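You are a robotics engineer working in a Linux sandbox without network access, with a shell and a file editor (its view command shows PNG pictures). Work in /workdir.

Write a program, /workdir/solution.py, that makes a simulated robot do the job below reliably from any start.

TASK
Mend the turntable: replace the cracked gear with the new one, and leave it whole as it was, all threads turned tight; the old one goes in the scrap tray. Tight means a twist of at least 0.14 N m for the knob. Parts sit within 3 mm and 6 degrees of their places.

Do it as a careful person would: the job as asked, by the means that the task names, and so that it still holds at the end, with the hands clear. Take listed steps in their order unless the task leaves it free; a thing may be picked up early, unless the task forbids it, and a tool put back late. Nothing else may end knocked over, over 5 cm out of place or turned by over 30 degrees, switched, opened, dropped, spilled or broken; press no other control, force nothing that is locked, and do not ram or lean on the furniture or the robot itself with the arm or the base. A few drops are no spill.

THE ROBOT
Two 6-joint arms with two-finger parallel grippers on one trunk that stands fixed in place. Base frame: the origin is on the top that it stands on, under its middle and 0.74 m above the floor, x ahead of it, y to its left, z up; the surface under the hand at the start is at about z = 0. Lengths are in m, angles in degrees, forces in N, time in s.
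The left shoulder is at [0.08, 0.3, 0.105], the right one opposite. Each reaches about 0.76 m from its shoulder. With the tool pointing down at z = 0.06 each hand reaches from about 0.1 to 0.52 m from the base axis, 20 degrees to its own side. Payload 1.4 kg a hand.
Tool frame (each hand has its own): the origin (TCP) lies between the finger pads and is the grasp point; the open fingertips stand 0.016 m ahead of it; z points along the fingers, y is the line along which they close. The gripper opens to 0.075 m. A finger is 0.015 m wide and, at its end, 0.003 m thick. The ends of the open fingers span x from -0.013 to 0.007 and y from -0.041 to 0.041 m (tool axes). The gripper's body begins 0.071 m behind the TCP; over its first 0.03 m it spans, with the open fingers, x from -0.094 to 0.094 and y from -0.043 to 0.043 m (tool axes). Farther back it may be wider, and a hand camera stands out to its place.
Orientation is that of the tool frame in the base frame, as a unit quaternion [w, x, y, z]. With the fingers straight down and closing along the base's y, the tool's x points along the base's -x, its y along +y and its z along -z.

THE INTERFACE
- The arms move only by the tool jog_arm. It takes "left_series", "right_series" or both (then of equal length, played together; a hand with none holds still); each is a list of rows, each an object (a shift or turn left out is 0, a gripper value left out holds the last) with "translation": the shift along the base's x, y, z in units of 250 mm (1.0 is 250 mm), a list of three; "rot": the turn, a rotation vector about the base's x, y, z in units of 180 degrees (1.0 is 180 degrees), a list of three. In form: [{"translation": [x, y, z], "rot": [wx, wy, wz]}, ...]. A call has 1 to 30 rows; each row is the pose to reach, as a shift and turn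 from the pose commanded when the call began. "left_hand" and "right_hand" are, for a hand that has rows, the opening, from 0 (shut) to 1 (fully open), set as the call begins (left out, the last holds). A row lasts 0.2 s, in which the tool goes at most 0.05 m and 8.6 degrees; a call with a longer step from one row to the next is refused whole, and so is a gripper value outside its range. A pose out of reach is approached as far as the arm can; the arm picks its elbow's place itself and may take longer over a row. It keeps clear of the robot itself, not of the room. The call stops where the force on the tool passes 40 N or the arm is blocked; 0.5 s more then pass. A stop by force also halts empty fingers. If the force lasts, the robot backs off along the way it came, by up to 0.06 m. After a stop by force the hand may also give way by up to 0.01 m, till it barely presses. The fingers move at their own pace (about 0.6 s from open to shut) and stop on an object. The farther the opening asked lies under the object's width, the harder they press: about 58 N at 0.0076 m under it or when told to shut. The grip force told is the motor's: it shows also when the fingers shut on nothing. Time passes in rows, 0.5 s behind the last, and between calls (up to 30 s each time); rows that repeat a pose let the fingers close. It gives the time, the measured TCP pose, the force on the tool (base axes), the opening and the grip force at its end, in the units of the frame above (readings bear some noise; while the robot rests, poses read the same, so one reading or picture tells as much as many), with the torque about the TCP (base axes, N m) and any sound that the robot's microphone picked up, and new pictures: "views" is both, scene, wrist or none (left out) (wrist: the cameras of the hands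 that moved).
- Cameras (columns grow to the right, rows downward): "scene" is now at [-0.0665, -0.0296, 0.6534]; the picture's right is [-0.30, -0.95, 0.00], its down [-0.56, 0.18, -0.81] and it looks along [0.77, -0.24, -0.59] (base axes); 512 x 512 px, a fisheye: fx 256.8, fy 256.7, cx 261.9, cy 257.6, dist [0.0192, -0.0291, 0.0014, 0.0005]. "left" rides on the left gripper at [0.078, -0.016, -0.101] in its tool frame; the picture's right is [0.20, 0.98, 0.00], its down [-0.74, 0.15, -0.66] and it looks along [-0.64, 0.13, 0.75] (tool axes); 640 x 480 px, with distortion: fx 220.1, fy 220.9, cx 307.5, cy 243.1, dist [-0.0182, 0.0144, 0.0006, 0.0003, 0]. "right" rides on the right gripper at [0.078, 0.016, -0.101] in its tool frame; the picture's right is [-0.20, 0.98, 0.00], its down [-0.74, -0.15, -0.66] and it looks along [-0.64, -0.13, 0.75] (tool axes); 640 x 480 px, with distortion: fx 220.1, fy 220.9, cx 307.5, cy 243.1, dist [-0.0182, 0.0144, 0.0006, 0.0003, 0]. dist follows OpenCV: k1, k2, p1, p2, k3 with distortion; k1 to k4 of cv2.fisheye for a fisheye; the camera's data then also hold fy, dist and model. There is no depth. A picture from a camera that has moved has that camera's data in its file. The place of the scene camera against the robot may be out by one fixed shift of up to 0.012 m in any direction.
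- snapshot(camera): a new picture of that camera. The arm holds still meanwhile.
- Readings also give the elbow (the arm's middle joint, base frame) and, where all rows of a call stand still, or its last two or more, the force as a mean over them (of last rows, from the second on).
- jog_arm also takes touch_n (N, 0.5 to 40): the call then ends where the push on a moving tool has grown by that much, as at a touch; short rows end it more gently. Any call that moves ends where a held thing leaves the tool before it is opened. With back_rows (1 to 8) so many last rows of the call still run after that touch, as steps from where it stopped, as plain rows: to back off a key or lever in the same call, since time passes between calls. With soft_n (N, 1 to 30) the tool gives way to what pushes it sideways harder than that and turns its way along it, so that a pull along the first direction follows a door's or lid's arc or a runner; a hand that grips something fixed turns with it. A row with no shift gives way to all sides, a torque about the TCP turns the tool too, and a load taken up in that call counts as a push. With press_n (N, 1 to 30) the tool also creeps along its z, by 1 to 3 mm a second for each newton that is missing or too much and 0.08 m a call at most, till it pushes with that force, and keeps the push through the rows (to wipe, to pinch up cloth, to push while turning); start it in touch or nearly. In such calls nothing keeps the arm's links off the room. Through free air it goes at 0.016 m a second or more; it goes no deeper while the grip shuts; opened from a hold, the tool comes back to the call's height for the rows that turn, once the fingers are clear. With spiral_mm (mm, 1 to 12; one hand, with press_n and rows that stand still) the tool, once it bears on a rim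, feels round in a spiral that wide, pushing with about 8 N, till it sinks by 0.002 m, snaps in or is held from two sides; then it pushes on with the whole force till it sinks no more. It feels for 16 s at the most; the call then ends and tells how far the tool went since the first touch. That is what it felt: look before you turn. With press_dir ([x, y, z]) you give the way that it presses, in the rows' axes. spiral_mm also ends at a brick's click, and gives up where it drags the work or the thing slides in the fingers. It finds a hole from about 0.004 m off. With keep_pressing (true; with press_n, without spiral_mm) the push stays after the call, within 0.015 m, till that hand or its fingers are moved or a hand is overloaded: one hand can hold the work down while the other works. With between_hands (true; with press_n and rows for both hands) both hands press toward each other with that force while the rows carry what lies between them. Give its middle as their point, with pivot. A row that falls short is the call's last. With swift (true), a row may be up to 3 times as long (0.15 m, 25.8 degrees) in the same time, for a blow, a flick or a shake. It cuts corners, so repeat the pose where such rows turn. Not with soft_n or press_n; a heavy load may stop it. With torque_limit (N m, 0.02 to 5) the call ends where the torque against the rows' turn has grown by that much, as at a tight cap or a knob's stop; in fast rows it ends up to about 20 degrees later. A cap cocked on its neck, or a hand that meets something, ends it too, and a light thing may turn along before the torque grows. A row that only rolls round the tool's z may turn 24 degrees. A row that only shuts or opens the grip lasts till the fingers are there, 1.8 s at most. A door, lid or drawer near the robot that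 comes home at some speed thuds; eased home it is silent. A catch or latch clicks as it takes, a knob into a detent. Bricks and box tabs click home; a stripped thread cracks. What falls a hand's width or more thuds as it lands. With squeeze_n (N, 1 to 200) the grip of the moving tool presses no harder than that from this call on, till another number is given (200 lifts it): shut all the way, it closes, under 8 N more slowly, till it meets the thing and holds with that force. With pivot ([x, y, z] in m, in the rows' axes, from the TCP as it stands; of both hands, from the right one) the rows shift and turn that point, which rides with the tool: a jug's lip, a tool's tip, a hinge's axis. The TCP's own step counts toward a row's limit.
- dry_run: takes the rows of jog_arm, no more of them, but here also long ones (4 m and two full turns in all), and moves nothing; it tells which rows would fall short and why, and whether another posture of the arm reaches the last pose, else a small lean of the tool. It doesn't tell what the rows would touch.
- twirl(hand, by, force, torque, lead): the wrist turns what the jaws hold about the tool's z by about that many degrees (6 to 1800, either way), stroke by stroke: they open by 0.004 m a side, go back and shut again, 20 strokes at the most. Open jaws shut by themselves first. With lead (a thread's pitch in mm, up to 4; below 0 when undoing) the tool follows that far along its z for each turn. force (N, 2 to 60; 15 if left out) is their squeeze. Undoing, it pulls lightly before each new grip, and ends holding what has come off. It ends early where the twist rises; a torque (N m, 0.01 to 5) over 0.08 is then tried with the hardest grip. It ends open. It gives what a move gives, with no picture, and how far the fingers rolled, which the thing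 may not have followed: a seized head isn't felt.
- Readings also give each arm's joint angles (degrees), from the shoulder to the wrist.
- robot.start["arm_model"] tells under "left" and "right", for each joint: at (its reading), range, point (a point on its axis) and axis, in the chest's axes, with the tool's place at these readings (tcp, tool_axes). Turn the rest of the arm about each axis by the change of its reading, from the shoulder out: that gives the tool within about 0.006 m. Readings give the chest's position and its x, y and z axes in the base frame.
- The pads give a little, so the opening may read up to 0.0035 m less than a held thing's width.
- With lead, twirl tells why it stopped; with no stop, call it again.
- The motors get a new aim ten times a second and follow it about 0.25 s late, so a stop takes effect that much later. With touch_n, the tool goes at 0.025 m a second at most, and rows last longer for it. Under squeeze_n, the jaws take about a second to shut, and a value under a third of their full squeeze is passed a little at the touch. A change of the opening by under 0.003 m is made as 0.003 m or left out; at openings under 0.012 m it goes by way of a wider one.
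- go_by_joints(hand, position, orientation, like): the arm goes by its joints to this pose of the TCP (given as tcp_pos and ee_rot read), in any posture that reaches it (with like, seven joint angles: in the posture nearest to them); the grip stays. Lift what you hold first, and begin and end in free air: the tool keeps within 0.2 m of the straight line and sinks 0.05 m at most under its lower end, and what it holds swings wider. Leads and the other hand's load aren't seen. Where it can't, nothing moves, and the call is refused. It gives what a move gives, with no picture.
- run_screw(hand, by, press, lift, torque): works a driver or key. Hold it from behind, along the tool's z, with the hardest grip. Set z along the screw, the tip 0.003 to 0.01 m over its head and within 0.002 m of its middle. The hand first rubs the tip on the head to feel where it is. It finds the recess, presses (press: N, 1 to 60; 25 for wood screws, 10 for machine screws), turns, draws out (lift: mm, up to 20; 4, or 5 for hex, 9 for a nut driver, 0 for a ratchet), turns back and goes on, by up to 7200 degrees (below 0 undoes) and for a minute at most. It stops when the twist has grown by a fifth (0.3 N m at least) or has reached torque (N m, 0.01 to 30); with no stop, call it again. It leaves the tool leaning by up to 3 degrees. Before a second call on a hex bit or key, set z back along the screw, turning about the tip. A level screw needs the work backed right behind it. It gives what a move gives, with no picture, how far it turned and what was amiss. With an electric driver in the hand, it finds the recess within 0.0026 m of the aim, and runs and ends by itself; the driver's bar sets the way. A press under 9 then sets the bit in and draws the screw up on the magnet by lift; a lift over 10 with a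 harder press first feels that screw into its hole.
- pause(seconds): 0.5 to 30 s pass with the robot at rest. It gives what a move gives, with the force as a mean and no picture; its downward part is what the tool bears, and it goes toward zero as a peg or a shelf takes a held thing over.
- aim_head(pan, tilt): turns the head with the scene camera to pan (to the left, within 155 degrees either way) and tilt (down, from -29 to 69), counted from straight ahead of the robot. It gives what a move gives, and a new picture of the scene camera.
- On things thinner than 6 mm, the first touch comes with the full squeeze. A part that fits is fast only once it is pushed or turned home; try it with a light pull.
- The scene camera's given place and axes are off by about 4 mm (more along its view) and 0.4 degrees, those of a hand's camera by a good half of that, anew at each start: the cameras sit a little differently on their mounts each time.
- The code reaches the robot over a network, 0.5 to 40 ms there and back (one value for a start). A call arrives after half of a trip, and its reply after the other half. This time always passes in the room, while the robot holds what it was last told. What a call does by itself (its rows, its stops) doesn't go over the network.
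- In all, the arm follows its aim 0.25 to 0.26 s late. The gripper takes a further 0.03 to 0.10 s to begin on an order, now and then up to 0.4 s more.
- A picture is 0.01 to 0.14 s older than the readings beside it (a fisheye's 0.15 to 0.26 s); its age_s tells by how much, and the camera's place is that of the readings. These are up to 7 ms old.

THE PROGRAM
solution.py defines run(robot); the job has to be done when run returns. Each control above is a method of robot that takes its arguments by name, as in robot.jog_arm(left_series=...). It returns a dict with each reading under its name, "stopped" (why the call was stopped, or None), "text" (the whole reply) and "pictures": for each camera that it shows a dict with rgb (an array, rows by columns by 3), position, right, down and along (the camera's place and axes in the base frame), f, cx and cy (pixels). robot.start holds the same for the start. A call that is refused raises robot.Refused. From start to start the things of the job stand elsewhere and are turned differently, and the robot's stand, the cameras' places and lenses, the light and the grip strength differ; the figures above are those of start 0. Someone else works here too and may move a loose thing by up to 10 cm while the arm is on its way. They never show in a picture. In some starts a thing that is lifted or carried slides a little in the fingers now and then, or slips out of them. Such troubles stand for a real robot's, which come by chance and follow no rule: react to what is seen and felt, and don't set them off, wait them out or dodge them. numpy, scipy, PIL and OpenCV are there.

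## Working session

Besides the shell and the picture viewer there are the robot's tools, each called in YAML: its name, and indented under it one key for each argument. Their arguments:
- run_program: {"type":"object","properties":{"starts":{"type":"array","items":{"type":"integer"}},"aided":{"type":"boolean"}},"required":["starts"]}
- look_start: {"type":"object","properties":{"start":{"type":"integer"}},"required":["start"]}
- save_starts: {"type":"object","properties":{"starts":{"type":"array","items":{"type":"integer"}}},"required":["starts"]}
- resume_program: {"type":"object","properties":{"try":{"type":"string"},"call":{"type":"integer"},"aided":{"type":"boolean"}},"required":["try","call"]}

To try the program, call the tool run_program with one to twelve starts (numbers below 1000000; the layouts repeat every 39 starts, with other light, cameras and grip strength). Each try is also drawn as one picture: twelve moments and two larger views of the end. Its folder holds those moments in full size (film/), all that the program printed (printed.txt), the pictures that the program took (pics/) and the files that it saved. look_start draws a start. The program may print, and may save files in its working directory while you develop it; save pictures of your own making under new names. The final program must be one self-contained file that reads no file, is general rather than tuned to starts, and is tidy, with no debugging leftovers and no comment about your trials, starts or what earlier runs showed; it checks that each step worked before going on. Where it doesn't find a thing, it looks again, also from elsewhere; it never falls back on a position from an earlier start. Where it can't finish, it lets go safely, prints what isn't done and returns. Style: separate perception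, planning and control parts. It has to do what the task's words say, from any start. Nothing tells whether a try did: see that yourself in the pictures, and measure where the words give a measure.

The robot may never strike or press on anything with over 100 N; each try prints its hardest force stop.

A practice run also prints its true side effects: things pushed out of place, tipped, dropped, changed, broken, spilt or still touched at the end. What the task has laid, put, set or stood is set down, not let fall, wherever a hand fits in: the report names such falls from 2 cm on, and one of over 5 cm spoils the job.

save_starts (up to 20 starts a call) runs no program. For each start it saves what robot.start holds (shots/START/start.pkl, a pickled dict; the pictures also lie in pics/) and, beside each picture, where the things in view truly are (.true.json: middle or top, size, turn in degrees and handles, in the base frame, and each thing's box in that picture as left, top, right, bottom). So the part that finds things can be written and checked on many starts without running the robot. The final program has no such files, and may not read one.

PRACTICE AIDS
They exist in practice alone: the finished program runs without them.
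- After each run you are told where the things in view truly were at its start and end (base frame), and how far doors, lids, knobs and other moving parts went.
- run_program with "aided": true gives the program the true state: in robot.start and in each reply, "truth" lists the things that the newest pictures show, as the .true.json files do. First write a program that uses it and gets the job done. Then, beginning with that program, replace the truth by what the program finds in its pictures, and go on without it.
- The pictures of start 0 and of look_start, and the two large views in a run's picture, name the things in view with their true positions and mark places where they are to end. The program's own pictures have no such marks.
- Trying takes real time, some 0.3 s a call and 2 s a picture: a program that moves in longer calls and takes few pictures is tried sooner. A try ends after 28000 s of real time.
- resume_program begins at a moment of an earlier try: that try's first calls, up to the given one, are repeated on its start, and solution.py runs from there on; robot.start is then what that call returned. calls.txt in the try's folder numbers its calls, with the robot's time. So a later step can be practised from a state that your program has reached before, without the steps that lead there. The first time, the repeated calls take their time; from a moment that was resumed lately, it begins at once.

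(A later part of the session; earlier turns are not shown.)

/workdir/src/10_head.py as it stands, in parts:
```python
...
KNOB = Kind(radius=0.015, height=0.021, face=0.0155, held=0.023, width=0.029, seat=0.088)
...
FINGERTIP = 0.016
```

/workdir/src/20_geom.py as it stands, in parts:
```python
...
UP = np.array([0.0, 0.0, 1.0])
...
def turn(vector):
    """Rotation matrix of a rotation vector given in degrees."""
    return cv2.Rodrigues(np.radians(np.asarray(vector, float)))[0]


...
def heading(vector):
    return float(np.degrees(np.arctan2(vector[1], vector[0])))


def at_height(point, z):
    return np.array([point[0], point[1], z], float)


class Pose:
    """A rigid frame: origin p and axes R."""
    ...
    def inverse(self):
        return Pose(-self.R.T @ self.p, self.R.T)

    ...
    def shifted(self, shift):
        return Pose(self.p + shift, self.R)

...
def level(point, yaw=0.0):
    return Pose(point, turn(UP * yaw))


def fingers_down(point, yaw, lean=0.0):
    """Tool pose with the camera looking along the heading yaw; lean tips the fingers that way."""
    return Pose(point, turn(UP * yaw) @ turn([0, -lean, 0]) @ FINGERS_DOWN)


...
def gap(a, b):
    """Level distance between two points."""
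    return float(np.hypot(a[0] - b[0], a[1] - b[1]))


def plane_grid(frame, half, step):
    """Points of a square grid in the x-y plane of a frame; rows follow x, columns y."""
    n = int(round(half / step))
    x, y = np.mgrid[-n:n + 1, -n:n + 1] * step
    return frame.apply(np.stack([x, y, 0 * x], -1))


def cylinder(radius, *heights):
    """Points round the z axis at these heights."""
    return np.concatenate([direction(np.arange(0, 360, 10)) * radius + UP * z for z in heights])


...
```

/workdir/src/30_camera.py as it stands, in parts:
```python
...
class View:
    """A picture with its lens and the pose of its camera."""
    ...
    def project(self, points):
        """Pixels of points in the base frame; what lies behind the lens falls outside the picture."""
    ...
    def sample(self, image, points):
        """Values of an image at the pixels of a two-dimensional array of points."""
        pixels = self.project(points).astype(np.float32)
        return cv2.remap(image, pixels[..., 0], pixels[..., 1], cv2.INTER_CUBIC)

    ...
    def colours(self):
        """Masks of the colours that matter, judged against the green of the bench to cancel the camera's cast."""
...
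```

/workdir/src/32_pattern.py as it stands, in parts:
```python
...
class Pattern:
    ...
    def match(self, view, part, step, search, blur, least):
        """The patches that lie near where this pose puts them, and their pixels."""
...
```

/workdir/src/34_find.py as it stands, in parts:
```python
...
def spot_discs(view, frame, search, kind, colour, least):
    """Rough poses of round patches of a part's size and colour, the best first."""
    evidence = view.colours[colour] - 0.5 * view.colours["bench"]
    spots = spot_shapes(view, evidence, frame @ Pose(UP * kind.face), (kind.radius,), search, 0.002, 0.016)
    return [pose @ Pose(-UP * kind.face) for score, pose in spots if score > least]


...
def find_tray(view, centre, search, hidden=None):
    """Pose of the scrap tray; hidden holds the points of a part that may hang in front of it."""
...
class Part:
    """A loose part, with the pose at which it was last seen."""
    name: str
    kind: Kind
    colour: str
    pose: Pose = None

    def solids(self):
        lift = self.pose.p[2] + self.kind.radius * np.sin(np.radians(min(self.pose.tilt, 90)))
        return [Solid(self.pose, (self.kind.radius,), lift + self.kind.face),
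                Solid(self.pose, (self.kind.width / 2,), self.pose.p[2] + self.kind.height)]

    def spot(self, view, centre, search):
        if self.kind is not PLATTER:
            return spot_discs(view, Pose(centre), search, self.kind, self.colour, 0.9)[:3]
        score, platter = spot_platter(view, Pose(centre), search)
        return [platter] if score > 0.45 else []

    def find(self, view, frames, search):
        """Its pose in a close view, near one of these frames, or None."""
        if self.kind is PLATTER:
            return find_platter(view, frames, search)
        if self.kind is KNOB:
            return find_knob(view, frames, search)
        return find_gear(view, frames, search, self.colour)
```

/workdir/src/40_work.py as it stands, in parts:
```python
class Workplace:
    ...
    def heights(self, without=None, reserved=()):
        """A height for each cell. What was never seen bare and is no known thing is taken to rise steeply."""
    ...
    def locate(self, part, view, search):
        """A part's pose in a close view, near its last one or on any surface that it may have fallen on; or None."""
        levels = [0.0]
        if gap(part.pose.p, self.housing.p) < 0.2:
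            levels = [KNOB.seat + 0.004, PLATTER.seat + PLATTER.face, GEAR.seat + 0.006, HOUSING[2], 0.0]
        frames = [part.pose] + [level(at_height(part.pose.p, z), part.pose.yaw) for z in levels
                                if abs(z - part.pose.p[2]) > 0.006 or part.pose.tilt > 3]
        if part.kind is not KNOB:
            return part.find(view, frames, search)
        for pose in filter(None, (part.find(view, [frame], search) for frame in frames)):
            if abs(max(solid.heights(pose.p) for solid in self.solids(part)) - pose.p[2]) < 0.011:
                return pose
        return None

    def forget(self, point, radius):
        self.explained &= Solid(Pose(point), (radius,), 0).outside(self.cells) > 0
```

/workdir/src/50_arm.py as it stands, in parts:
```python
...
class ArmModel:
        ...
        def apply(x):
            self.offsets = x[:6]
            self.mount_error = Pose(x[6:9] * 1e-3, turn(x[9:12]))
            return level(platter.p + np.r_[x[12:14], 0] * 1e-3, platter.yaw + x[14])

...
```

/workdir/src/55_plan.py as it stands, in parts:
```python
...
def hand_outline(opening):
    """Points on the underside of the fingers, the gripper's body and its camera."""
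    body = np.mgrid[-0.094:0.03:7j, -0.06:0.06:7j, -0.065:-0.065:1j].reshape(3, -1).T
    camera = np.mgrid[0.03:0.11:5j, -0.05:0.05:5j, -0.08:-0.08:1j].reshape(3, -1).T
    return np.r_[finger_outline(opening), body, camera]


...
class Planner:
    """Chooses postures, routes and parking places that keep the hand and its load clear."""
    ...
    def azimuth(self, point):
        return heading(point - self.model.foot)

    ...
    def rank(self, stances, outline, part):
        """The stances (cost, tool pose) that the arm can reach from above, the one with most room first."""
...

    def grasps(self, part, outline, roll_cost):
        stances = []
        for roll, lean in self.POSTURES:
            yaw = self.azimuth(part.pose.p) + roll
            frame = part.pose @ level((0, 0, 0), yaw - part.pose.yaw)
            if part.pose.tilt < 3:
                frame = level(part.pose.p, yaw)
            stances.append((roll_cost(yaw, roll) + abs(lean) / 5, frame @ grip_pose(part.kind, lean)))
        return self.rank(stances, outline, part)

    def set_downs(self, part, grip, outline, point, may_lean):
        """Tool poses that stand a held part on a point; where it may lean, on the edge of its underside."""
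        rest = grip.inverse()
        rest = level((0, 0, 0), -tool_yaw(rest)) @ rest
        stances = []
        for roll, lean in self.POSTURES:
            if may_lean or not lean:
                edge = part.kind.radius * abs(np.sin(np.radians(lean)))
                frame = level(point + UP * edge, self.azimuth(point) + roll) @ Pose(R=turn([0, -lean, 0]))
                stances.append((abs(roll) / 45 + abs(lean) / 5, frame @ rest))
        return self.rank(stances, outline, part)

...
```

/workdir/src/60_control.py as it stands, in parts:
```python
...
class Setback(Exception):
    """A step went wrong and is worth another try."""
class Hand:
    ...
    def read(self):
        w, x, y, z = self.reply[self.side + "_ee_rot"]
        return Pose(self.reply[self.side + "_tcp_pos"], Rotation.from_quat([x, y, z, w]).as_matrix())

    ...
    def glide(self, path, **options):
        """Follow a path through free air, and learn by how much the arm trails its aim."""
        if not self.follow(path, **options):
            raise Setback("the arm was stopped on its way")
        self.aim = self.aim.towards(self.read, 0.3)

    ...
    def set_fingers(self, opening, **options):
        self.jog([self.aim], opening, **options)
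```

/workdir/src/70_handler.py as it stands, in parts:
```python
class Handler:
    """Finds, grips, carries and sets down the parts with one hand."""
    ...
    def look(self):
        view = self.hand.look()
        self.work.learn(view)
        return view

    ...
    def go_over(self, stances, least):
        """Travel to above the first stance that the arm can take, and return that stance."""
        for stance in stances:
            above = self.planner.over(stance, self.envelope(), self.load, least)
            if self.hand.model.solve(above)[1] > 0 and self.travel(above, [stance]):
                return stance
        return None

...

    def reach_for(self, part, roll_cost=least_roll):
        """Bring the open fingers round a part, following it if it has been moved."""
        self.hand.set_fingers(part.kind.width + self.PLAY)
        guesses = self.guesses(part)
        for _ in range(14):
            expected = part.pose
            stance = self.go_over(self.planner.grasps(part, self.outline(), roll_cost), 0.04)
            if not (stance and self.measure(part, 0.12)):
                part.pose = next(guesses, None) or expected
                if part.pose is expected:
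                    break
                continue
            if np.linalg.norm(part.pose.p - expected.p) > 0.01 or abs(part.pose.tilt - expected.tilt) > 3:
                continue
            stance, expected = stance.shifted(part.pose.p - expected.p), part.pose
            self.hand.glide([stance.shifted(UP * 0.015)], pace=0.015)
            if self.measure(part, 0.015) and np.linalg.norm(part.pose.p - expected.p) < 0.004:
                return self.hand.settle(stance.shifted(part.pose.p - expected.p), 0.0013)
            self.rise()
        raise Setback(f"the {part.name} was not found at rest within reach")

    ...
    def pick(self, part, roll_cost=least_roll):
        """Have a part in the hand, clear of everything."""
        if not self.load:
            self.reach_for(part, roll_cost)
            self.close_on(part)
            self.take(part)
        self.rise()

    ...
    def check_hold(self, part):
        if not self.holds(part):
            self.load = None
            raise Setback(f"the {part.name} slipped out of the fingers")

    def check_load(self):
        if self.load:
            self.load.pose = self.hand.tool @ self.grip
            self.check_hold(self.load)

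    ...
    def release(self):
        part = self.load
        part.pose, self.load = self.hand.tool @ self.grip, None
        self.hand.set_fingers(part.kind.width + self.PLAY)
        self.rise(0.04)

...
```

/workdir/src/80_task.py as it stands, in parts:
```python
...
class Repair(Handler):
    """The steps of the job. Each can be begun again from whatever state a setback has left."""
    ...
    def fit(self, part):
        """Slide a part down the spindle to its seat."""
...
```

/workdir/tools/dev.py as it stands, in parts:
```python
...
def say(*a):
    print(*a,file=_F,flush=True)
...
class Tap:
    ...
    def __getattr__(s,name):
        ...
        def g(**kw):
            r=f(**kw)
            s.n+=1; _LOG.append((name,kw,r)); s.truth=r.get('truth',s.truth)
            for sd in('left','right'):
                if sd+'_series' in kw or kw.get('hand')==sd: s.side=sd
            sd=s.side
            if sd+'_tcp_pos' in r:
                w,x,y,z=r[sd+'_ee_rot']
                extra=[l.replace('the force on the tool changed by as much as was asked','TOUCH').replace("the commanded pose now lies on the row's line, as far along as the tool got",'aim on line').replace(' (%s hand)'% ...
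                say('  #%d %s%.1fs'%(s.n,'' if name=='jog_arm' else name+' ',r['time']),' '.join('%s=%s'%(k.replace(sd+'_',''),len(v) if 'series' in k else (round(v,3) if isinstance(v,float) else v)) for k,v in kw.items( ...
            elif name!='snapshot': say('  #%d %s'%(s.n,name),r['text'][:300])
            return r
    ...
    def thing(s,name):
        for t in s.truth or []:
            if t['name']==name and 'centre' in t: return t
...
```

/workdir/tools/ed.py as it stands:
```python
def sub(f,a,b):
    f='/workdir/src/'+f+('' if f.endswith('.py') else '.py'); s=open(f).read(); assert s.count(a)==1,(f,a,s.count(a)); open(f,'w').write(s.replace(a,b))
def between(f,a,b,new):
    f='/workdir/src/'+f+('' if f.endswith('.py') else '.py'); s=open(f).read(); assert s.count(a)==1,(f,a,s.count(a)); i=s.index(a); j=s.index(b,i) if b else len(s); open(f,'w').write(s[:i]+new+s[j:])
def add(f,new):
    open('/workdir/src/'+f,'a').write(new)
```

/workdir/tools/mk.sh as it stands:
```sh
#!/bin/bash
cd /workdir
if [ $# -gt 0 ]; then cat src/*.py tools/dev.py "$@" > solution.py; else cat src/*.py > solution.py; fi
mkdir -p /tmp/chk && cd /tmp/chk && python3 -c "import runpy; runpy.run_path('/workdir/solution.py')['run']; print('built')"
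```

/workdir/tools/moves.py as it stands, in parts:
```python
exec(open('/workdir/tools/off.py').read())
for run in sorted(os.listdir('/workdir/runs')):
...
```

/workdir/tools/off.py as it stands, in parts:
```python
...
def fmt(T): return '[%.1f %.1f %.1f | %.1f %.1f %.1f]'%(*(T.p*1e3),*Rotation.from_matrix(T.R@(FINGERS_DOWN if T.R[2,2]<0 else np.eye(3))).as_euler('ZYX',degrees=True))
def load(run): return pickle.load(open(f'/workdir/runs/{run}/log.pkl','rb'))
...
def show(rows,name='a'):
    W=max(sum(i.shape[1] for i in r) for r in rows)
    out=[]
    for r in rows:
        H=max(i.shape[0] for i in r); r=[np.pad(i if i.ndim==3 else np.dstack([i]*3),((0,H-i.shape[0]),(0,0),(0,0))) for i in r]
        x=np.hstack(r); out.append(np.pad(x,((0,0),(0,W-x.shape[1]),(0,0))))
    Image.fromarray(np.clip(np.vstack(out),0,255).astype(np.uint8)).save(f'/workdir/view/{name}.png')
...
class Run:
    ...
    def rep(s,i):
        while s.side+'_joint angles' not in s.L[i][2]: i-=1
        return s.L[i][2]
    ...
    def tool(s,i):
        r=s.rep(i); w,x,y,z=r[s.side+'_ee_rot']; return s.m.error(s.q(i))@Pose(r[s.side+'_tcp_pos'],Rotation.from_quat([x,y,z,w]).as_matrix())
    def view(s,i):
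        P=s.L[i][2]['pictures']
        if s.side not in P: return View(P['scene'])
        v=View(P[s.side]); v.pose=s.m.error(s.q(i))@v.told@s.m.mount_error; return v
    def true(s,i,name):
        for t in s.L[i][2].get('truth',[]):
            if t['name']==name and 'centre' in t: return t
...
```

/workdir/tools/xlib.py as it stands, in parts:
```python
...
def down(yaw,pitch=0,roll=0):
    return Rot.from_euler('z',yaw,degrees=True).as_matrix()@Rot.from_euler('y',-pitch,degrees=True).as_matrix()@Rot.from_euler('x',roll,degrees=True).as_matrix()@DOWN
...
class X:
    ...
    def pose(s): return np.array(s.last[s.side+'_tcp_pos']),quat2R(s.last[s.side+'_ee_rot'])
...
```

```bash
cd /workdir && grep -h 'DROPPED' runs/031_*/dev.txt; cat > /tmp/a.py <<'E'
exec(open('tools/off.py').read())
rows=[]
for s in (119,120,121,122,123,126):
    run='031_start%d'%s; R=Run(run); row=[]; last=None
    for i in R.snaps:
        t=R.true(i,'knob')
        if not t or i<95: continue
        v=R.view(i); c=np.array(t['centre']); d=np.linalg.norm(c-v.pose.p); u=v.project(c)
        key=(round(t['tilt']/25),round(c[2]/0.02),round(d/0.03))
        if d<0.21 and key!=last and 50<u[0]<590 and 50<u[1]<430 and len(row)<7:
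            last=key; im=cv2.resize(v.rgb[int(u[1])-45:int(u[1])+45,int(u[0])-45:int(u[0])+45],None,fx=2,fy=2,interpolation=cv2.INTER_CUBIC)
            cv2.putText(im,'%d t%d z%d'%(i,t['tilt'],c[2]*1e3),(2,12),0,0.45,(255,255,0),1); row.append(im)
    if row: rows.append(row)
show(rows)
E
python3 /tmp/a.py
```

```text
> DROPPED True ([0.331, -0.064, 0.015], 143.0, 94)
> DROPPED True ([0.4, 0.095, 0.013], 110.0, 54)
> DROPPED False ([0.402, 0.096, 0.013], 102.0, 53)
> DROPPED True ([0.247, -0.044, 0.081], -96.0, 180)
> DROPPED False ([0.248, -0.041, 0.081], -96.0, 180)
> DROPPED True ([0.328, -0.065, 0.081], -159.0, 180)
> DROPPED True ([0.317, -0.113, 0.081], 163.0, 180)
> DROPPED False ([0.377, -0.069, 0.011], 144.0, 180)
> DROPPED True ([0.318, -0.071, 0.082], -148.0, 180)
```

View /workdir/view/a.png

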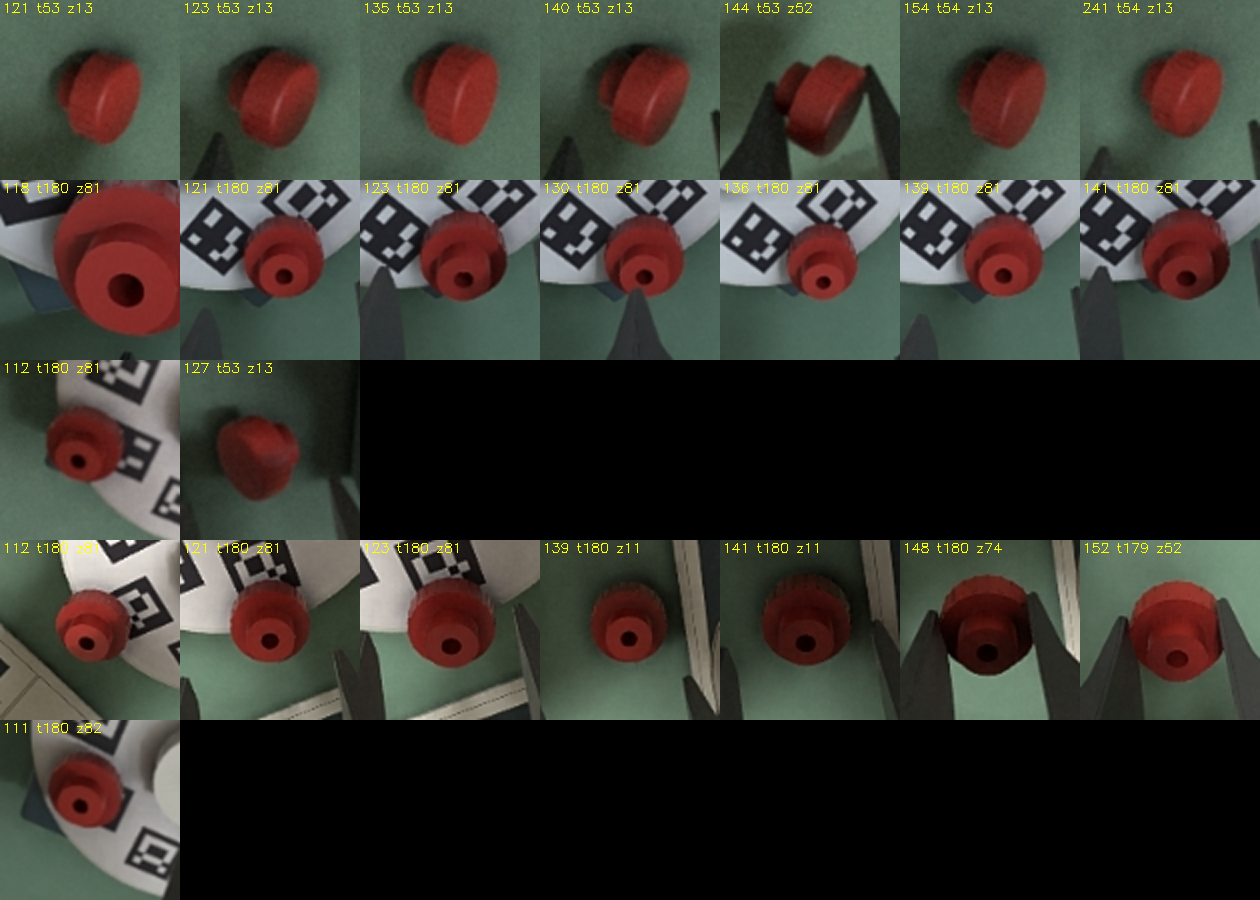

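```bash
cd /workdir && cat tools/slides.py | head -30; python3 - <<'E'
import glob,re,collections
n=collections.Counter()
for f in sorted(glob.glob('runs/02[3-8]_*/dev.txt')):
    for l in open(f):
        m=re.match(r'> grip (\w+ ?\w*) (True|False) \[(.*?)\] at .*\], (-?[\d.]+), (\d+)\)',l)
        if m:
            n[m.group(1)]+=1
            if int(m.group(5))>=5: print(f.split('/')[1],l[:150].strip())
print(n)
E
```

```text
import re,sys,glob
for f in sorted(sum((glob.glob(f'/workdir/runs/{b}_*/dev.txt') for b in sys.argv[1:]),[])):
    prev=None; step=''; out=[]
    for l in open(f):
        if l.startswith('>> STEP'): step=' '.join(l.split()[2:-2])
        m=re.search(r'#(\d+) .*\[(\S+) (\S+) (\S+) \|.* w ([\d.]+) ([\d.-]+)',l)
        if not m: continue
        w,g=float(m.group(5)),float(m.group(6))
        if prev and g>25 and prev[1]>25 and 'hand=' not in l and abs(w-prev[0])>0.25: out.append('#%s %s %.1f>%.1f z%s>%s'%(m.group(1),step[:22],prev[0],w,prev[2],m.group(4)))
        prev=(w,g,m.group(4))
    if out: print(f.split('/')[-2],*out[:5],sep='\n   ')
027_start38 > grip new gear True [-2.5 0.4 27.3 | 14.9 -12.1 -3.2] at [277.0 -98.6 113.8 | 23.6 -12.6 3.4] ([0.279, -0.097, 0.123], 150.0, 13)
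027_start38 > grip new gear True [-2.0 -0.2 27.4 | 14.9 -12.7 -3.2] at [274.0 -100.3 111.8 | 30.1 -6.1 1.2] ([0.278, -0.099, 0.12], 156.0, 6)
Counter({'platter': 191, 'knob': 176, 'new gear': 65, 'cracked gear': 59})
```

```bash
cd /workdir && python3 tools/slides.py 023 024 026 027 028 | cut -c1-90 | awk '/^0/{printf "\n%s",$0; next}{printf " |%s",$0}' | cut -c1-260
```

```text
023_start15 |   #58 unscrew the knob 28.3>28.0 z115.4>116.0 |   #59 unscrew the knob 28.0>28.3 z116.0>116.9 |   #60 unscrew the knob 28.3>28.0 z116.9>116.2 |   #94 unscrew the knob 28.0>28.3 z118.4>119.0
023_start16 |   #128 put the platter aside 38.4>37.7 z127.9>67.9
023_start18 |   #40 unscrew the knob 27.9>28.2 z118.0>115.8 |   #90 unscrew the knob 28.2>27.9 z120.8>120.4
023_start21 |   #107 unscrew the knob 28.2>0.0 z125.0>127.1 |   #325 turn the knob tight 28.2>27.8 z123.8>121.2
023_start22 |   #193 fit the platter 38.5>38.1 z126.6>92.7 |   #219 turn the knob tight 28.1>27.8 z118.6>114.1
023_start24 |   #223 fit the new gear 19.8>19.5 z73.0>143.5 |   #304 turn the knob tight 27.9>28.2 z118.0>113.4
023_start4 |   #40 unscrew the knob 27.8>28.1 z112.9>114.8
024_start15 |   #30 unscrew the knob 28.0>28.3 z112.1>113.5 |   #31 unscrew the knob 28.3>28.0 z113.5>114.3 |   #60 unscrew the knob 28.3>28.0 z115.5>116.2 |   #61 unscrew the knob 28.0>28.3 z116.2>117.0 |   #67 unscrew the knob 28.0>28.3 z116.6>117.3
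024_start18 |   #74 unscrew the knob 28.2>27.9 z120.6>119.7 |   #145 put the cracked gear i 20.5>7.7 z77.6>103.3
024_start19 |   #214 start the knob on its  28.1>28.4 z118.7>114.0 |   #215 start the knob on its  28.4>28.1 z114.0>114.5
024_start25 |   #50 unscrew the knob 28.2>27.8 z114.5>115.6
024_start28 |   #32 unscrew the knob 28.0>28.3 z107.9>108.7 |   #39 unscrew the knob 28.3>28.0 z108.6>107.7 |   #49 unscrew the knob 28.0>28.3 z113.0>108.8 |   #51 unscrew the knob 28.3>28.0 z109.6>108.8 |   #98 unscrew the knob 28.0>28.3 z118.0>113.8
024_start30 |   #131 put the platter aside 38.6>37.9 z124.1>66.7
024_start31 |   #30 unscrew the knob 27.9>28.2 z114.3>118.4 |   #50 unscrew the knob 28.2>27.9 z120.7>121.2 |   #93 unscrew the knob 28.2>27.9 z124.2>123.4 |   #242 turn the knob tight 27.9>28.2 z119.5>115.3
024_start4 |   #211 start the knob on its  28.1>27.8 z120.5>117.9 |   #217 turn the knob tight 28.1>27.8 z118.2>116.2 |   #253 turn the knob tight 27.8>28.1 z114.6>112.4
026_start34 |   #32 unscrew the knob 28.2>27.9 z114.6>118.4 |   #68 unscrew the knob 28.2>27.9 z118.0>121.6 |   #86 unscrew the knob 28.2>27.9 z119.1>122.9 |   #87 unscrew the knob 27.9>28.2 z122.9>123.6 |   #88 unscrew the knob 28.2>27.9 z123.6>122.8
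026_start41 |   #148 put the cracked gear i 20.3>0.0 z74.6>120.7
026_start50 |   #187 fit the platter 38.8>0.0 z27.9>67.1
026_start60 |   #87 unscrew the knob 28.2>27.9 z122.7>123.4 |   #88 unscrew the knob 27.9>28.2 z123.4>123.0
026_start70 |   #31 unscrew the knob 28.2>27.9 z112.6>111.8 |   #32 unscrew the knob 27.9>28.2 z111.8>116.0 |   #161 put the cracked gear i 19.7>19.4 z79.6>137.4
026_start89 |   #39 unscrew the knob 27.9>28.2 z113.6>114.6
027_start102 |   #98 unscrew the knob 28.2>27.8 z123.6>124.5
027_start103 |   #219 screw the knob on tigh 28.2>27.9 z119.6>117.1
027_start105 |   #63 unscrew the knob 28.0>28.3 z117.5>116.4 |   #64 unscrew the knob 28.3>28.0 z116.4>117.1 |   #77 unscrew the knob 28.3>28.0 z118.7>117.7 |   #88 unscrew the knob 28.0>28.3 z118.2>119.2 |   #200 fit the platter 38.2>38.5 z65.0>68.2
027_start106 |   #58 unscrew the knob 28.3>28.0 z109.8>110.5 |   #76 unscrew the knob 28.3>28.0 z110.8>111.8 |   #133 put the platter aside 39.0>38.2 z130.1>69.7 |   #224 screw the knob on tigh 28.3>28.0 z114.6>117.6
027_start38 |   #247 fit the new gear 19.7>19.4 z31.3>73.6
027_start41 |   #146 put the cracked gear i 20.3>0.0 z75.7>120.6 |   #208 fit the platter 38.4>38.1 z63.0>134.7 |   #210 fit the platter 38.1>37.6 z134.7>123.4
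027_start70 |   #30 unscrew the knob 28.2>27.9 z112.7>113.4 |   #32 unscrew the knob 27.9>28.2 z112.7>116.6
028_start105 |   #33 unscrew the knob 28.0>28.3 z114.8>114.3 |   #34 unscrew the knob 28.3>28.0 z114.3>114.9 |   #58 unscrew the knob 28.3>28.0 z116.4>117.3 |   #71 unscrew the knob 28.3>28.0 z118.3>117.7 |   #222 screw the knob on tigh 28.0>28.3 z121.5>120.8
028_start109 |   #194 fit the platter 38.7>38.4 z71.3>142.0
028_start111 |   #174 fit the new gear 20.1>0.0 z33.3>54.1 |   #237 screw the knob on tigh 28.1>27.7 z123.3>124.0
028_start112 |   #38 unscrew the knob 28.1>27.7 z115.8>119.2 |   #39 unscrew the knob 27.7>28.1 z119.2>120.4
028_start116 |   #76 unscrew the knob 28.3>28.0 z117.2>116.6 |   #100 unscrew the knob 28.3>28.0 z118.6>118.0 |   #246 screw the knob on tigh 28.0>28.3 z117.2>118.8 |   #250 screw the knob on tigh 28.3>28.0 z116.8>117.9
028_start117 |   #33 unscrew the knob 28.2>27.9 z113.5>113.0 |   #35 unscrew the knob 27.9>28.2 z110.3>111.1 |   #36 unscrew the knob 28.2>27.9 z111.1>111.8 |   #61 unscrew the knob 27.9>28.2 z113.2>112.8 |   #97 unscrew the knob 27.9>28.2 z115.0>115.9
```

```bash
cd /workdir && cp -r src bak/src3 && cat > /tmp/ds.py <<'E'
exec(open('tools/off.py').read())
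D=[]
for run in sorted(os.path.basename(d) for d in glob.glob('runs/031_*')+glob.glob('runs/028_*')+glob.glob('runs/027_*')):
    R=Run(run); last=None; n=0
    for i in R.snaps:
        t=R.true(i,'knob')
        if not t: continue
        v=R.view(i); c=np.array(t['centre']); d=np.linalg.norm(c-v.pose.p); u=v.project(c); r=R.rep(i)
        held=r[R.side+'_gripper_force']>20 and abs(r[R.side+'_width']-0.028)<0.003
        key=tuple(np.round(v.pose.p/0.01))
        if d<0.25 and 40<u[0]<600 and 40<u[1]<440 and key!=last and not held and gap(c,R.tool(i).p)<0.12 and n<40:
            last=key; n+=1
            P=R.L[i][2]['pictures'][R.side]
            D.append(dict(run=run,i=i,pic={k:P[k] for k in P},pose=(v.pose.p,v.pose.R),c=c,tilt=t['tilt'],yaw=t['yaw'],rise=R.tool(i).p[2]-c[2],off=gap(c,R.tool(i).p)))
pickle.dump(D,open('/tmp/knobs.pkl','wb'))
import collections
print(collections.Counter((round(d['tilt']/10)*10,round(d['c'][2],2)) for d in D))
E
python3 /tmp/ds.py
```

```text
Counter({(0, np.float64(0.1)): 233, (0, np.float64(0.01)): 100, (180, np.float64(0.01)): 35, (180, np.float64(0.08)): 17, (50, np.float64(0.01)): 15, (60, np.float64(0.01)): 1})
```

```bash
cd /workdir && cat > /tmp/e.py <<'E'
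exec(open('tools/ed.py').read())
between('34_find','def find_knob(','def find_tray(','''KNOB_BODIES = (cylinder(KNOB.width / 2, 0.0105, 0.020), cylinder(0.008, 0, 0.0105))    # its head and its stem


def knob_footing(knob):
    """The point under the middle of the knob's head, at the height of whatever it lies on."""
    return at_height(knob.apply(UP * KNOB.face), knob.apply(np.concatenate(KNOB_BODIES))[:, 2].min())


def knob_rests(footing):
    """The poses in which the knob can lie: upright, on head and stem, on the rim of its head, or upside down."""
    turns = [(0, 0), (180, 0)] + [(tilt, yaw) for tilt in (53, 90) for yaw in range(0, 360, 6)]
    poses = [level((0, 0, 0), yaw) @ Pose(R=turn([0, tilt, 0])) for tilt, yaw in turns]
    return [pose.shifted(footing - knob_footing(pose)) for pose in poses]


def bore_evidence(view, knob):
    """Positive where a pose turns the knob's bore to the camera and a dark spot is there, negative where none is."""
    sight = view.pose.p - knob.p
    if -knob.R[:, 2] @ sight < 0.4 * np.linalg.norm(sight):
        return 0.0
    face = cv2.blur(view.sample(view.red, plane_grid(knob, 0.005, 0.0005)), (4, 4))
    return 0.7 - face[6:-6, 6:-6].min() / (np.percentile(face, 70) + 1)


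def fit_knob(view, spot, poses):
    """For each pose, how well it explains the red patch at a spot when it is shifted level on to it, and that pose."""
    step, half, eye = 0.0005, 0.034, view.pose.p
    seen = view.sample(view.colours["red"], plane_grid(Pose(spot), half, step)) > 0.5
    seen = ndimage.binary_fill_holes(ndimage.binary_opening(seen, iterations=2))
    for knob in poses if seen.any() else ():
        knob = knob.shifted(at_height(spot - knob_footing(knob), 0))
        for _ in range(2):
            drawn = np.zeros(seen.shape, np.uint8)
            for rays in (knob.apply(body) - eye for body in KNOB_BODIES):
                cells = ((eye - spot + rays * (spot[2] - eye[2]) / rays[:, 2:])[:, 1::-1] + half) / step
                cv2.fillConvexPoly(drawn, cv2.convexHull(np.round(cells * 16).astype(np.int32)), 1, cv2.LINE_8, 4)
            knob = knob.shifted(np.r_[np.argwhere(seen).mean(0) - np.argwhere(drawn).mean(0), 0] * step)
        yield np.sum(seen & drawn) / np.sum(seen | drawn) + 0.3 * bore_evidence(view, knob), knob


def find_knob(view, poses, search):
    """Pose of the knob by its outline, taking it to lie as one of these poses does. They share their footing."""
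    spots = spot_discs(view, Pose(knob_footing(poses[0])), search, KNOB, "red", 0.5)[:3]
    fits = [(score + 0.03 * (knob.tilt < 30), knob)
            for spot in spots for score, knob in fit_knob(view, spot.p + UP * KNOB.face, poses)]
    score, knob = max(fits, key=lambda fit: fit[0], default=(0, None))
    return knob if score > 0.73 else None


''')
E
python3 /tmp/e.py; cat > /tmp/k.py <<'E'
exec(open('/workdir/tools/off.py').read())
import time,collections
D=pickle.load(open('/tmp/knobs.pkl','rb'))
res=collections.defaultdict(list); bad=[]; t0=time.time()
for d in D:
    if d['tilt']<5 and d['c'][2]>0.05 and d['i']%3: continue
    v=View(d['pic']); v.pose=Pose(*d['pose']); c=d['c']
    z=0 if c[2]<0.03 else (0.0715 if c[2]<0.09 else c[2]-0.0105)
    poses=knob_rests(at_height(c,z))
    sp=spot_discs(v,Pose(at_height(c,z)),0.03,KNOB,'red',0.5)
    if not sp: bad.append((d,'nospot')); continue
    fits=list(fit_knob(v,sp[0].p+UP*KNOB.face,poses))
    best={}
    for s,k in fits:
        t=round(k.tilt); best[t]=max(best.get(t,(0,))[0],s),k
    tt=min(best,key=lambda t:abs(t-d['tilt'])); m=best[tt][0]-max(best[t][0] for t in best if t!=tt)
    res[(tt,z>0.05,d['rise']<0.036)].append((best[tt][0],m))
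    if m<(-0.02 if tt==0 else 0.03): bad.append((d,'%d '%tt+' '.join('%.2f'%best[t][0] for t in (0,53,90,180))))
for k in sorted(res): a=np.array(res[k]); print(k,len(a),'score',np.percentile(a[:,0],[0,10,50]),'margin',np.percentile(a[:,1],[0,10,50]))
print((time.time()-t0)/sum(map(len,res.values())),len(bad))
ims=[]
for d,s in bad[:28]:
    v=View(d['pic']); v.pose=Pose(*d['pose']); u=np.clip(v.project(d['c']).astype(int),45,[595,435])
    im=cv2.resize(v.rgb[u[1]-45:u[1]+45,u[0]-45:u[0]+45],None,fx=2,fy=2,interpolation=cv2.INTER_CUBIC); cv2.putText(im,s,(2,12),0,0.4,(255,255,0),1); ims.append(im)
if ims: show([ims[i:i+7] for i in range(0,len(ims),7)])
E
python3 /tmp/k.py
```

```text
(0, False, np.False_) 66 score [0.4954 0.8765 0.9557] margin [-0.1265 -0.0491 -0.0019]
(0, False, np.True_) 31 score [0.7083 0.9161 0.9548] margin [-0.0843 -0.0142  0.0058]
(0, np.True_, np.False_) 6 score [0.9437 0.9468 0.9608] margin [-0.0061 -0.0059 -0.0014]
(0, np.True_, np.True_) 30 score [0.9124 0.9463 0.9533] margin [-0.0117 -0.0094 -0.004 ]
(53, False, np.False_) 13 score [0.8858 0.8985 0.9451] margin [-0.0063 -0.0021  0.0734]
(53, False, np.True_) 3 score [0.9247 0.9273 0.9375] margin [-0.0138 -0.008   0.0153]
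(180, False, np.False_) 20 score [0.8081 0.92   1.0075] margin [0.0429 0.0949 0.128 ]
(180, False, np.True_) 15 score [0.8702 0.8897 0.9188] margin [0.0262 0.1007 0.1154]
(180, True, np.False_) 13 score [1.0271 1.0599 1.0849] margin [0.1178 0.1373 0.19  ]
(180, True, np.True_) 4 score [1.0574 1.0588 1.0628] margin [0.1458 0.1508 0.1663]
0.07113553398284153 23
```

View /workdir/view/a.png

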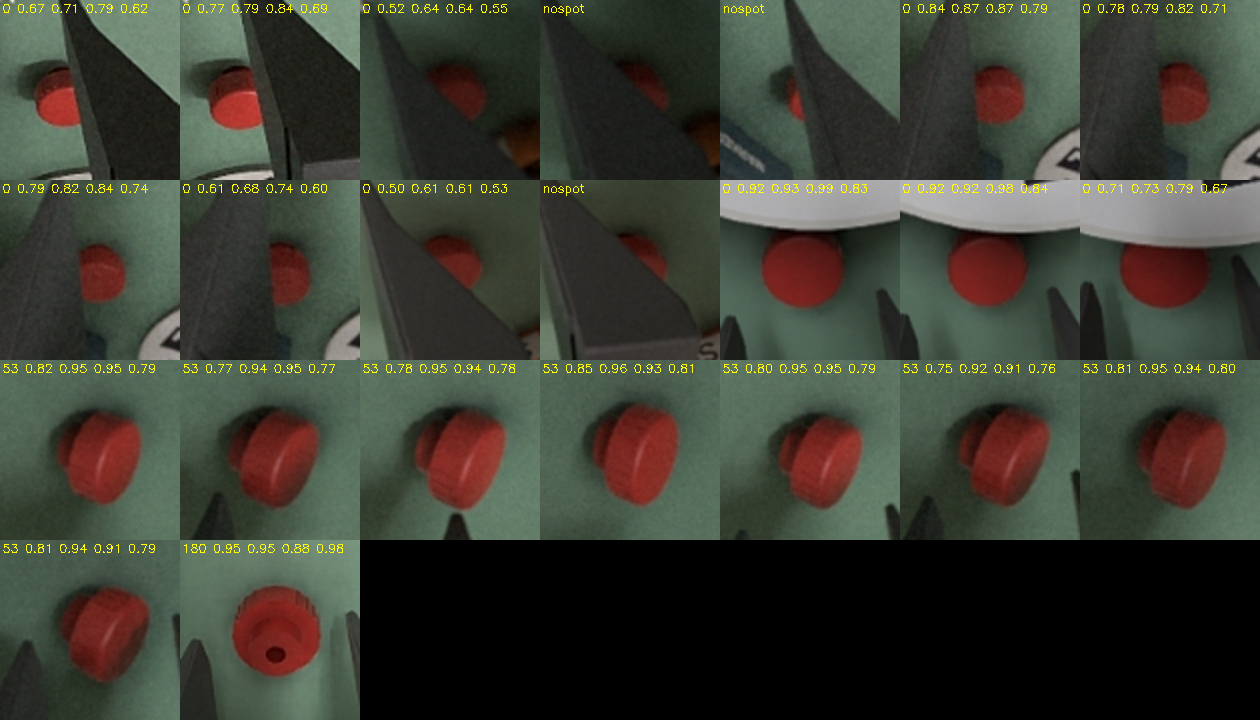

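```bash
cd /workdir && cat > /tmp/e.py <<'E'
exec(open('tools/ed.py').read())
between('34_find','def fit_knob(','def find_tray(','''def fit_knob(view, footing, poses):
    """How well each pose explains the red patch at a footing once it is shifted level on to it, and where it then is."""
    step, half, eye, spot = 0.0005, 0.034, view.pose.p, footing + UP * KNOB.face
    seen = view.sample(view.colours["red"], plane_grid(Pose(spot), half, step)) > 0.5
    seen = ndimage.binary_fill_holes(ndimage.binary_opening(seen, iterations=2))
    scores, places = np.zeros(len(poses)), np.array([knob.p for knob in poses])
    for index, knob in enumerate(poses if seen.any() else ()):
        knob = knob.shifted(footing - knob_footing(knob))
        for _ in range(2):
            drawn = np.zeros(seen.shape, np.uint8)
            for rays in (knob.apply(body) - eye for body in KNOB_BODIES):
                cells = ((eye - spot + rays * (spot[2] - eye[2]) / rays[:, 2:])[:, 1::-1] + half) / step
                cv2.fillConvexPoly(drawn, cv2.convexHull(np.round(cells * 16).astype(np.int32)), 1, cv2.LINE_8, 4)
            knob = knob.shifted(np.r_[np.argwhere(seen).mean(0) - np.argwhere(drawn).mean(0), 0] * step)
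        scores[index] = np.sum(seen & drawn) / np.sum(seen | drawn) + 0.3 * bore_evidence(view, knob)
        places[index] = knob.p
    return scores, places


def find_knob(view, poses, search):
    """Pose of the knob by its outline, taking it to lie as one of these poses of one footing does; or None."""
    fits = [fit for spot in spot_discs(view, Pose(knob_footing(poses[0])), search, KNOB, "red", 0.5)[:3]
            for fit in zip(*fit_knob(view, spot.p, poses), poses)]
    score, place, knob = max(fits, key=lambda fit: fit[0], default=(0, None, None))
    return Pose(place, knob.R) if score > 0.7 else None


def find_knob_rest(views, footing):
    """How the knob lies at a footing. One outline leaves that open, so the views have to be from different sides."""
    poses = knob_rests(footing)
    scores, places = map(np.array, zip(*(fit_knob(view, footing, poses) for view in views)))
    weights = np.clip(scores.max(1) - 0.75, 1e-6, 0.15)    # a view that shows it only in part counts for less
    middles = np.average(places, 0, weights)
    best = np.argmax(np.average(scores - 20 * np.linalg.norm(places - middles, axis=2), 0, weights))
    return Pose(middles[best], poses[best].R)


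''')
sub('34_find','''    pose: Pose = None

    def solids(self):''','''    pose: Pose = None
    fallen: bool = False    # it may lie any way up

    @property
    def toppled(self):
        return self.kind is KNOB and self.pose.tilt > 30

    def solids(self):''')
between('40_work','''        frames = [part.pose] + [level(''','''    def forget(''','''        if part.kind is not KNOB:
            return part.find(view, [part.pose] + [level(at_height(part.pose.p, z), part.pose.yaw) for z in levels
                                                  if abs(z - part.pose.p[2]) > 0.006 or part.pose.tilt > 3], search)
        if not part.fallen:
            return part.find(view, [part.pose], search)
        poses = (part.find(view, knob_rests(at_height(part.pose.p, z)), search) for z in levels)
        for footing in map(knob_footing, filter(None, poses)):
            if abs(max(solid.heights(footing) for solid in self.solids(part)) - footing[2]) < 0.011:
                return level(footing)
        return None

''')
sub('55_plan','''    def grasps(self, part, outline, roll_cost):
        stances = []
''','''    def grasps(self, part, outline, roll_cost):
        if part.toppled:
            return self.rank(self.righting_grasps(part.pose), outline, part)
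        stances = []
''')
sub('55_plan','''    def set_downs(self, part, grip, outline, point, may_lean):
        """Tool poses that stand a held part on a point; where it may lean, on the edge of its underside."""
''','''    def righting_grasps(self, knob):
        """Stances across the head of a toppled knob, the hand leaning over as far as it can the way the knob has."""
        head, floor = knob.apply(UP * KNOB.face), knob_footing(knob)[2] + 0.004
        for way in [heading(knob.R[:, 2])] if knob.tilt < 150 else self.azimuth(head) + np.arange(0, 360, 30):
            for lean in self.STEEPEST * np.linspace(-1, 1, 8):
                tool = fingers_down(head, way + 180 * (lean > 0), lean) @ Pose(UP * (0.008 - FINGERTIP))
                yield -abs(lean) / 5, tool.shifted(UP * max(0, floor - tool.apply(UP * FINGERTIP)[2]))

    def righting_stances(self, grip, point):
        """Stances that set a toppled knob down as near upright as the hand can lean, lying across the arm's reach."""
        needed = np.degrees(np.arctan2(grip.R[0, 2], -grip.R[2, 2]))
        for roll in range(-105, 106, 15):
            for lean in np.clip(needed, -self.STEEPEST, self.STEEPEST) * np.linspace(0, 1, 4):
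                tool = fingers_down(point, self.azimuth(point) + roll, lean)
                cost = abs(needed - lean) / 5 + abs(abs(roll) - 90) / 45
                yield cost, tool.shifted(point - knob_footing(tool @ grip))

    def set_downs(self, part, grip, outline, point, may_lean):
        """Tool poses that stand a held part on a point; where it may lean, on the edge of its underside."""
        if part.kind is KNOB and grip.tilt < 170:
            return self.rank(self.righting_stances(grip, point), hand_outline(KNOB.width), part)
''')
sub('55_plan','''    BANDS =''','''    STEEPEST = 36    # the lean at which the hand still clears the bench
    BANDS =''')
sub('70_handler','''    def reach_for(self, part, roll_cost=least_roll):''','''    def inspect(self, knob):
        """See from several sides how the knob has come to lie."""
        point, views = knob.pose.p + UP * KNOB.held, [self.look()]
        for rolls in ((-75, -50), (75, 50)):
            if self.go_over([fingers_down(point, self.planner.azimuth(point) + roll) for roll in rolls], 0.04):
                views.append(self.look())
        knob.pose, knob.fallen = find_knob_rest(views, knob.pose.p), False

    def reach_for(self, part, roll_cost=least_roll):''')
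sub('70_handler','''                part.pose = next(guesses, None) or expected
''','''                part.pose, part.fallen = next(guesses, None) or expected, True
''')
sub('70_handler','''                continue
            stance, expected = stance''','''                continue
            if part.kind is KNOB and part.fallen:
                self.inspect(part)
                continue
            stance, expected = stance''')
sub('70_handler','''            self.load = None
            raise Setback(f"the {part.name} slipped''','''            self.load, part.fallen = None, True
            raise Setback(f"the {part.name} slipped''')
sub('70_handler','''        part.pose, self.load = self.hand.tool @ self.grip, None
''','''        part.pose, self.load = self.hand.tool @ self.grip, None
        part.fallen = self.grip.tilt < 170
''')
sub('80_task','''        for _ in range(2):
            self.pick(part, roll_cost)''','''        for _ in range(5):
            self.pick(part, roll_cost)''')
E
python3 /tmp/e.py; python3 - <<'E'
exec(open('/workdir/tools/off.py').read())
# sign check of the righting lean
class M: foot=np.array([0.08,-0.3,0])
P=Planner(M,None)
for k in knob_rests(np.array([0.3,-0.2,0]))[1:80:12]:
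    for c,t in list(P.righting_grasps(k))[:8:7]:
        g=t.inverse()@k; c2,t2=min(P.righting_stances(g,np.array([0.3,-0.2,0])),key=lambda e:e[0])
        print('%.0f'%k.tilt,fmt(t),'grip tilt %.0f'%g.tilt,'->',fmt(t2),'%.0f'%(t2@g).tilt,'low %.1f %.1f'%tuple(1e3*T.apply(hand_outline(.045))[:,2].min() for T in(t,t2)))
E
```

```text
180 [304.3 -198.1 16.9 | 24.4 36.0 -0.0] grip tilt 36 -> [301.9 -204.3 16.9 | -65.6 36.0 0.0] 180 low -3.6 -3.6
180 [304.3 -198.1 16.9 | -155.6 -36.0 0.0] grip tilt 36 -> [298.1 -195.7 16.9 | -65.6 -36.0 0.0] 180 low -0.1 -0.1
53 [301.9 -195.7 22.2 | 66.0 36.0 -0.0] grip tilt 163 -> [301.0 -202.1 25.0 | -65.6 17.0 0.0] 34 low 1.6 5.9
53 [301.9 -195.7 22.2 | -114.0 -36.0 0.0] grip tilt 163 -> [299.0 -197.9 25.0 | -65.6 -17.0 0.0] 34 low 5.1 7.6
53 [296.5 -196.9 22.2 | 138.0 36.0 0.0] grip tilt 163 -> [301.0 -202.1 25.0 | -65.6 17.0 0.0] 34 low 1.6 5.9
53 [296.5 -196.9 22.2 | -42.0 -36.0 0.0] grip tilt 163 -> [299.0 -197.9 25.0 | -65.6 -17.0 0.0] 34 low 5.1 7.6
53 [295.9 -202.4 22.2 | -150.0 36.0 0.0] grip tilt 163 -> [301.0 -202.1 25.0 | -65.6 17.0 0.0] 34 low 1.6 5.9
53 [295.9 -202.4 22.2 | 30.0 -36.0 0.0] grip tilt 163 -> [299.0 -197.9 25.0 | -65.6 -17.0 0.0] 34 low 5.1 7.6
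53 [301.0 -204.6 22.2 | -78.0 36.0 0.0] grip tilt 163 -> [301.0 -202.1 25.0 | -65.6 17.0 0.0] 34 low 1.6 5.9
53 [301.0 -204.6 22.2 | 102.0 -36.0 0.0] grip tilt 163 -> [299.0 -197.9 25.0 | -65.6 -17.0 0.0] 34 low 5.1 7.6
53 [304.7 -200.5 22.2 | -6.0 36.0 0.0] grip tilt 163 -> [301.0 -202.1 25.0 | -65.6 17.0 0.0] 34 low 1.6 5.9
53 [304.7 -200.5 22.2 | 174.0 -36.0 0.0] grip tilt 163 -> [299.0 -197.9 25.0 | -65.6 -17.0 0.0] 34 low 5.1 7.6
90 [301.9 -195.7 21.0 | 66.0 36.0 -0.0] grip tilt 126 -> [301.9 -204.3 21.0 | -65.6 36.0 0.0] 90 low 0.4 0.4
90 [301.9 -195.7 21.0 | -114.0 -36.0 0.0] grip tilt 126 -> [298.1 -195.7 21.0 | -65.6 -36.0 0.0] 90 low 3.9 3.9
```

```bash
cd /workdir && sed -i 's/needed = np.degrees(np.arctan2(grip.R\[0, 2\], -grip.R\[2, 2\]))/needed = heading([-grip.R[2, 2], -grip.R[0, 2]])/' src/55_plan.py && cat > tools/x8.py <<'E'
_rise=Handler.rise; _dropped=set()
def _truth(self):
    t=self.robot.thing('knob'); return t and (t['centre'],t['yaw'],t['tilt'])
def _rise2(self,least=0.03):
    if self.load and self.load.kind is KNOB:
        key=gap(self.load.pose.p,self.work.housing.p)<0.02
        if key and key not in _dropped:
            _dropped.add(key); h=self.hand
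            h.glide([h.tool.shifted(UP*(0.02+0.015*np.random.rand()))],pace=0.008); self.check_load()
            h.set_fingers(h.width+0.007); h.set_fingers(0); h.look(); say('> DROPPED',key,_truth(self)); self.check_load()
    return _rise(self,least)
Handler.rise=_rise2
_ins=Handler.inspect
def _ins2(self,knob):
    _ins(self,knob); say('> INSPECT tilt %.0f way %.0f'%(knob.pose.tilt,heading(knob.pose.R[:,2])),knob.pose.apply(UP*0.0105),_truth(self))
Handler.inspect=_ins2
# short job: the knob off and on again
_steps=Repair.steps
Repair.steps=lambda self:[s for s in _steps(self) if 'knob' in s[0] or 'survey' in s[0] or 'check' in s[0]]
E
sed -i 's/for _ in range(6):\n            try:/&/' src/80_task.py; tools/mk.sh tools/x6.py tools/x8.py; python3 tools/lint.py
```

```text
built
undefined set() set()
unused [] []
long [431] lines 1553
```

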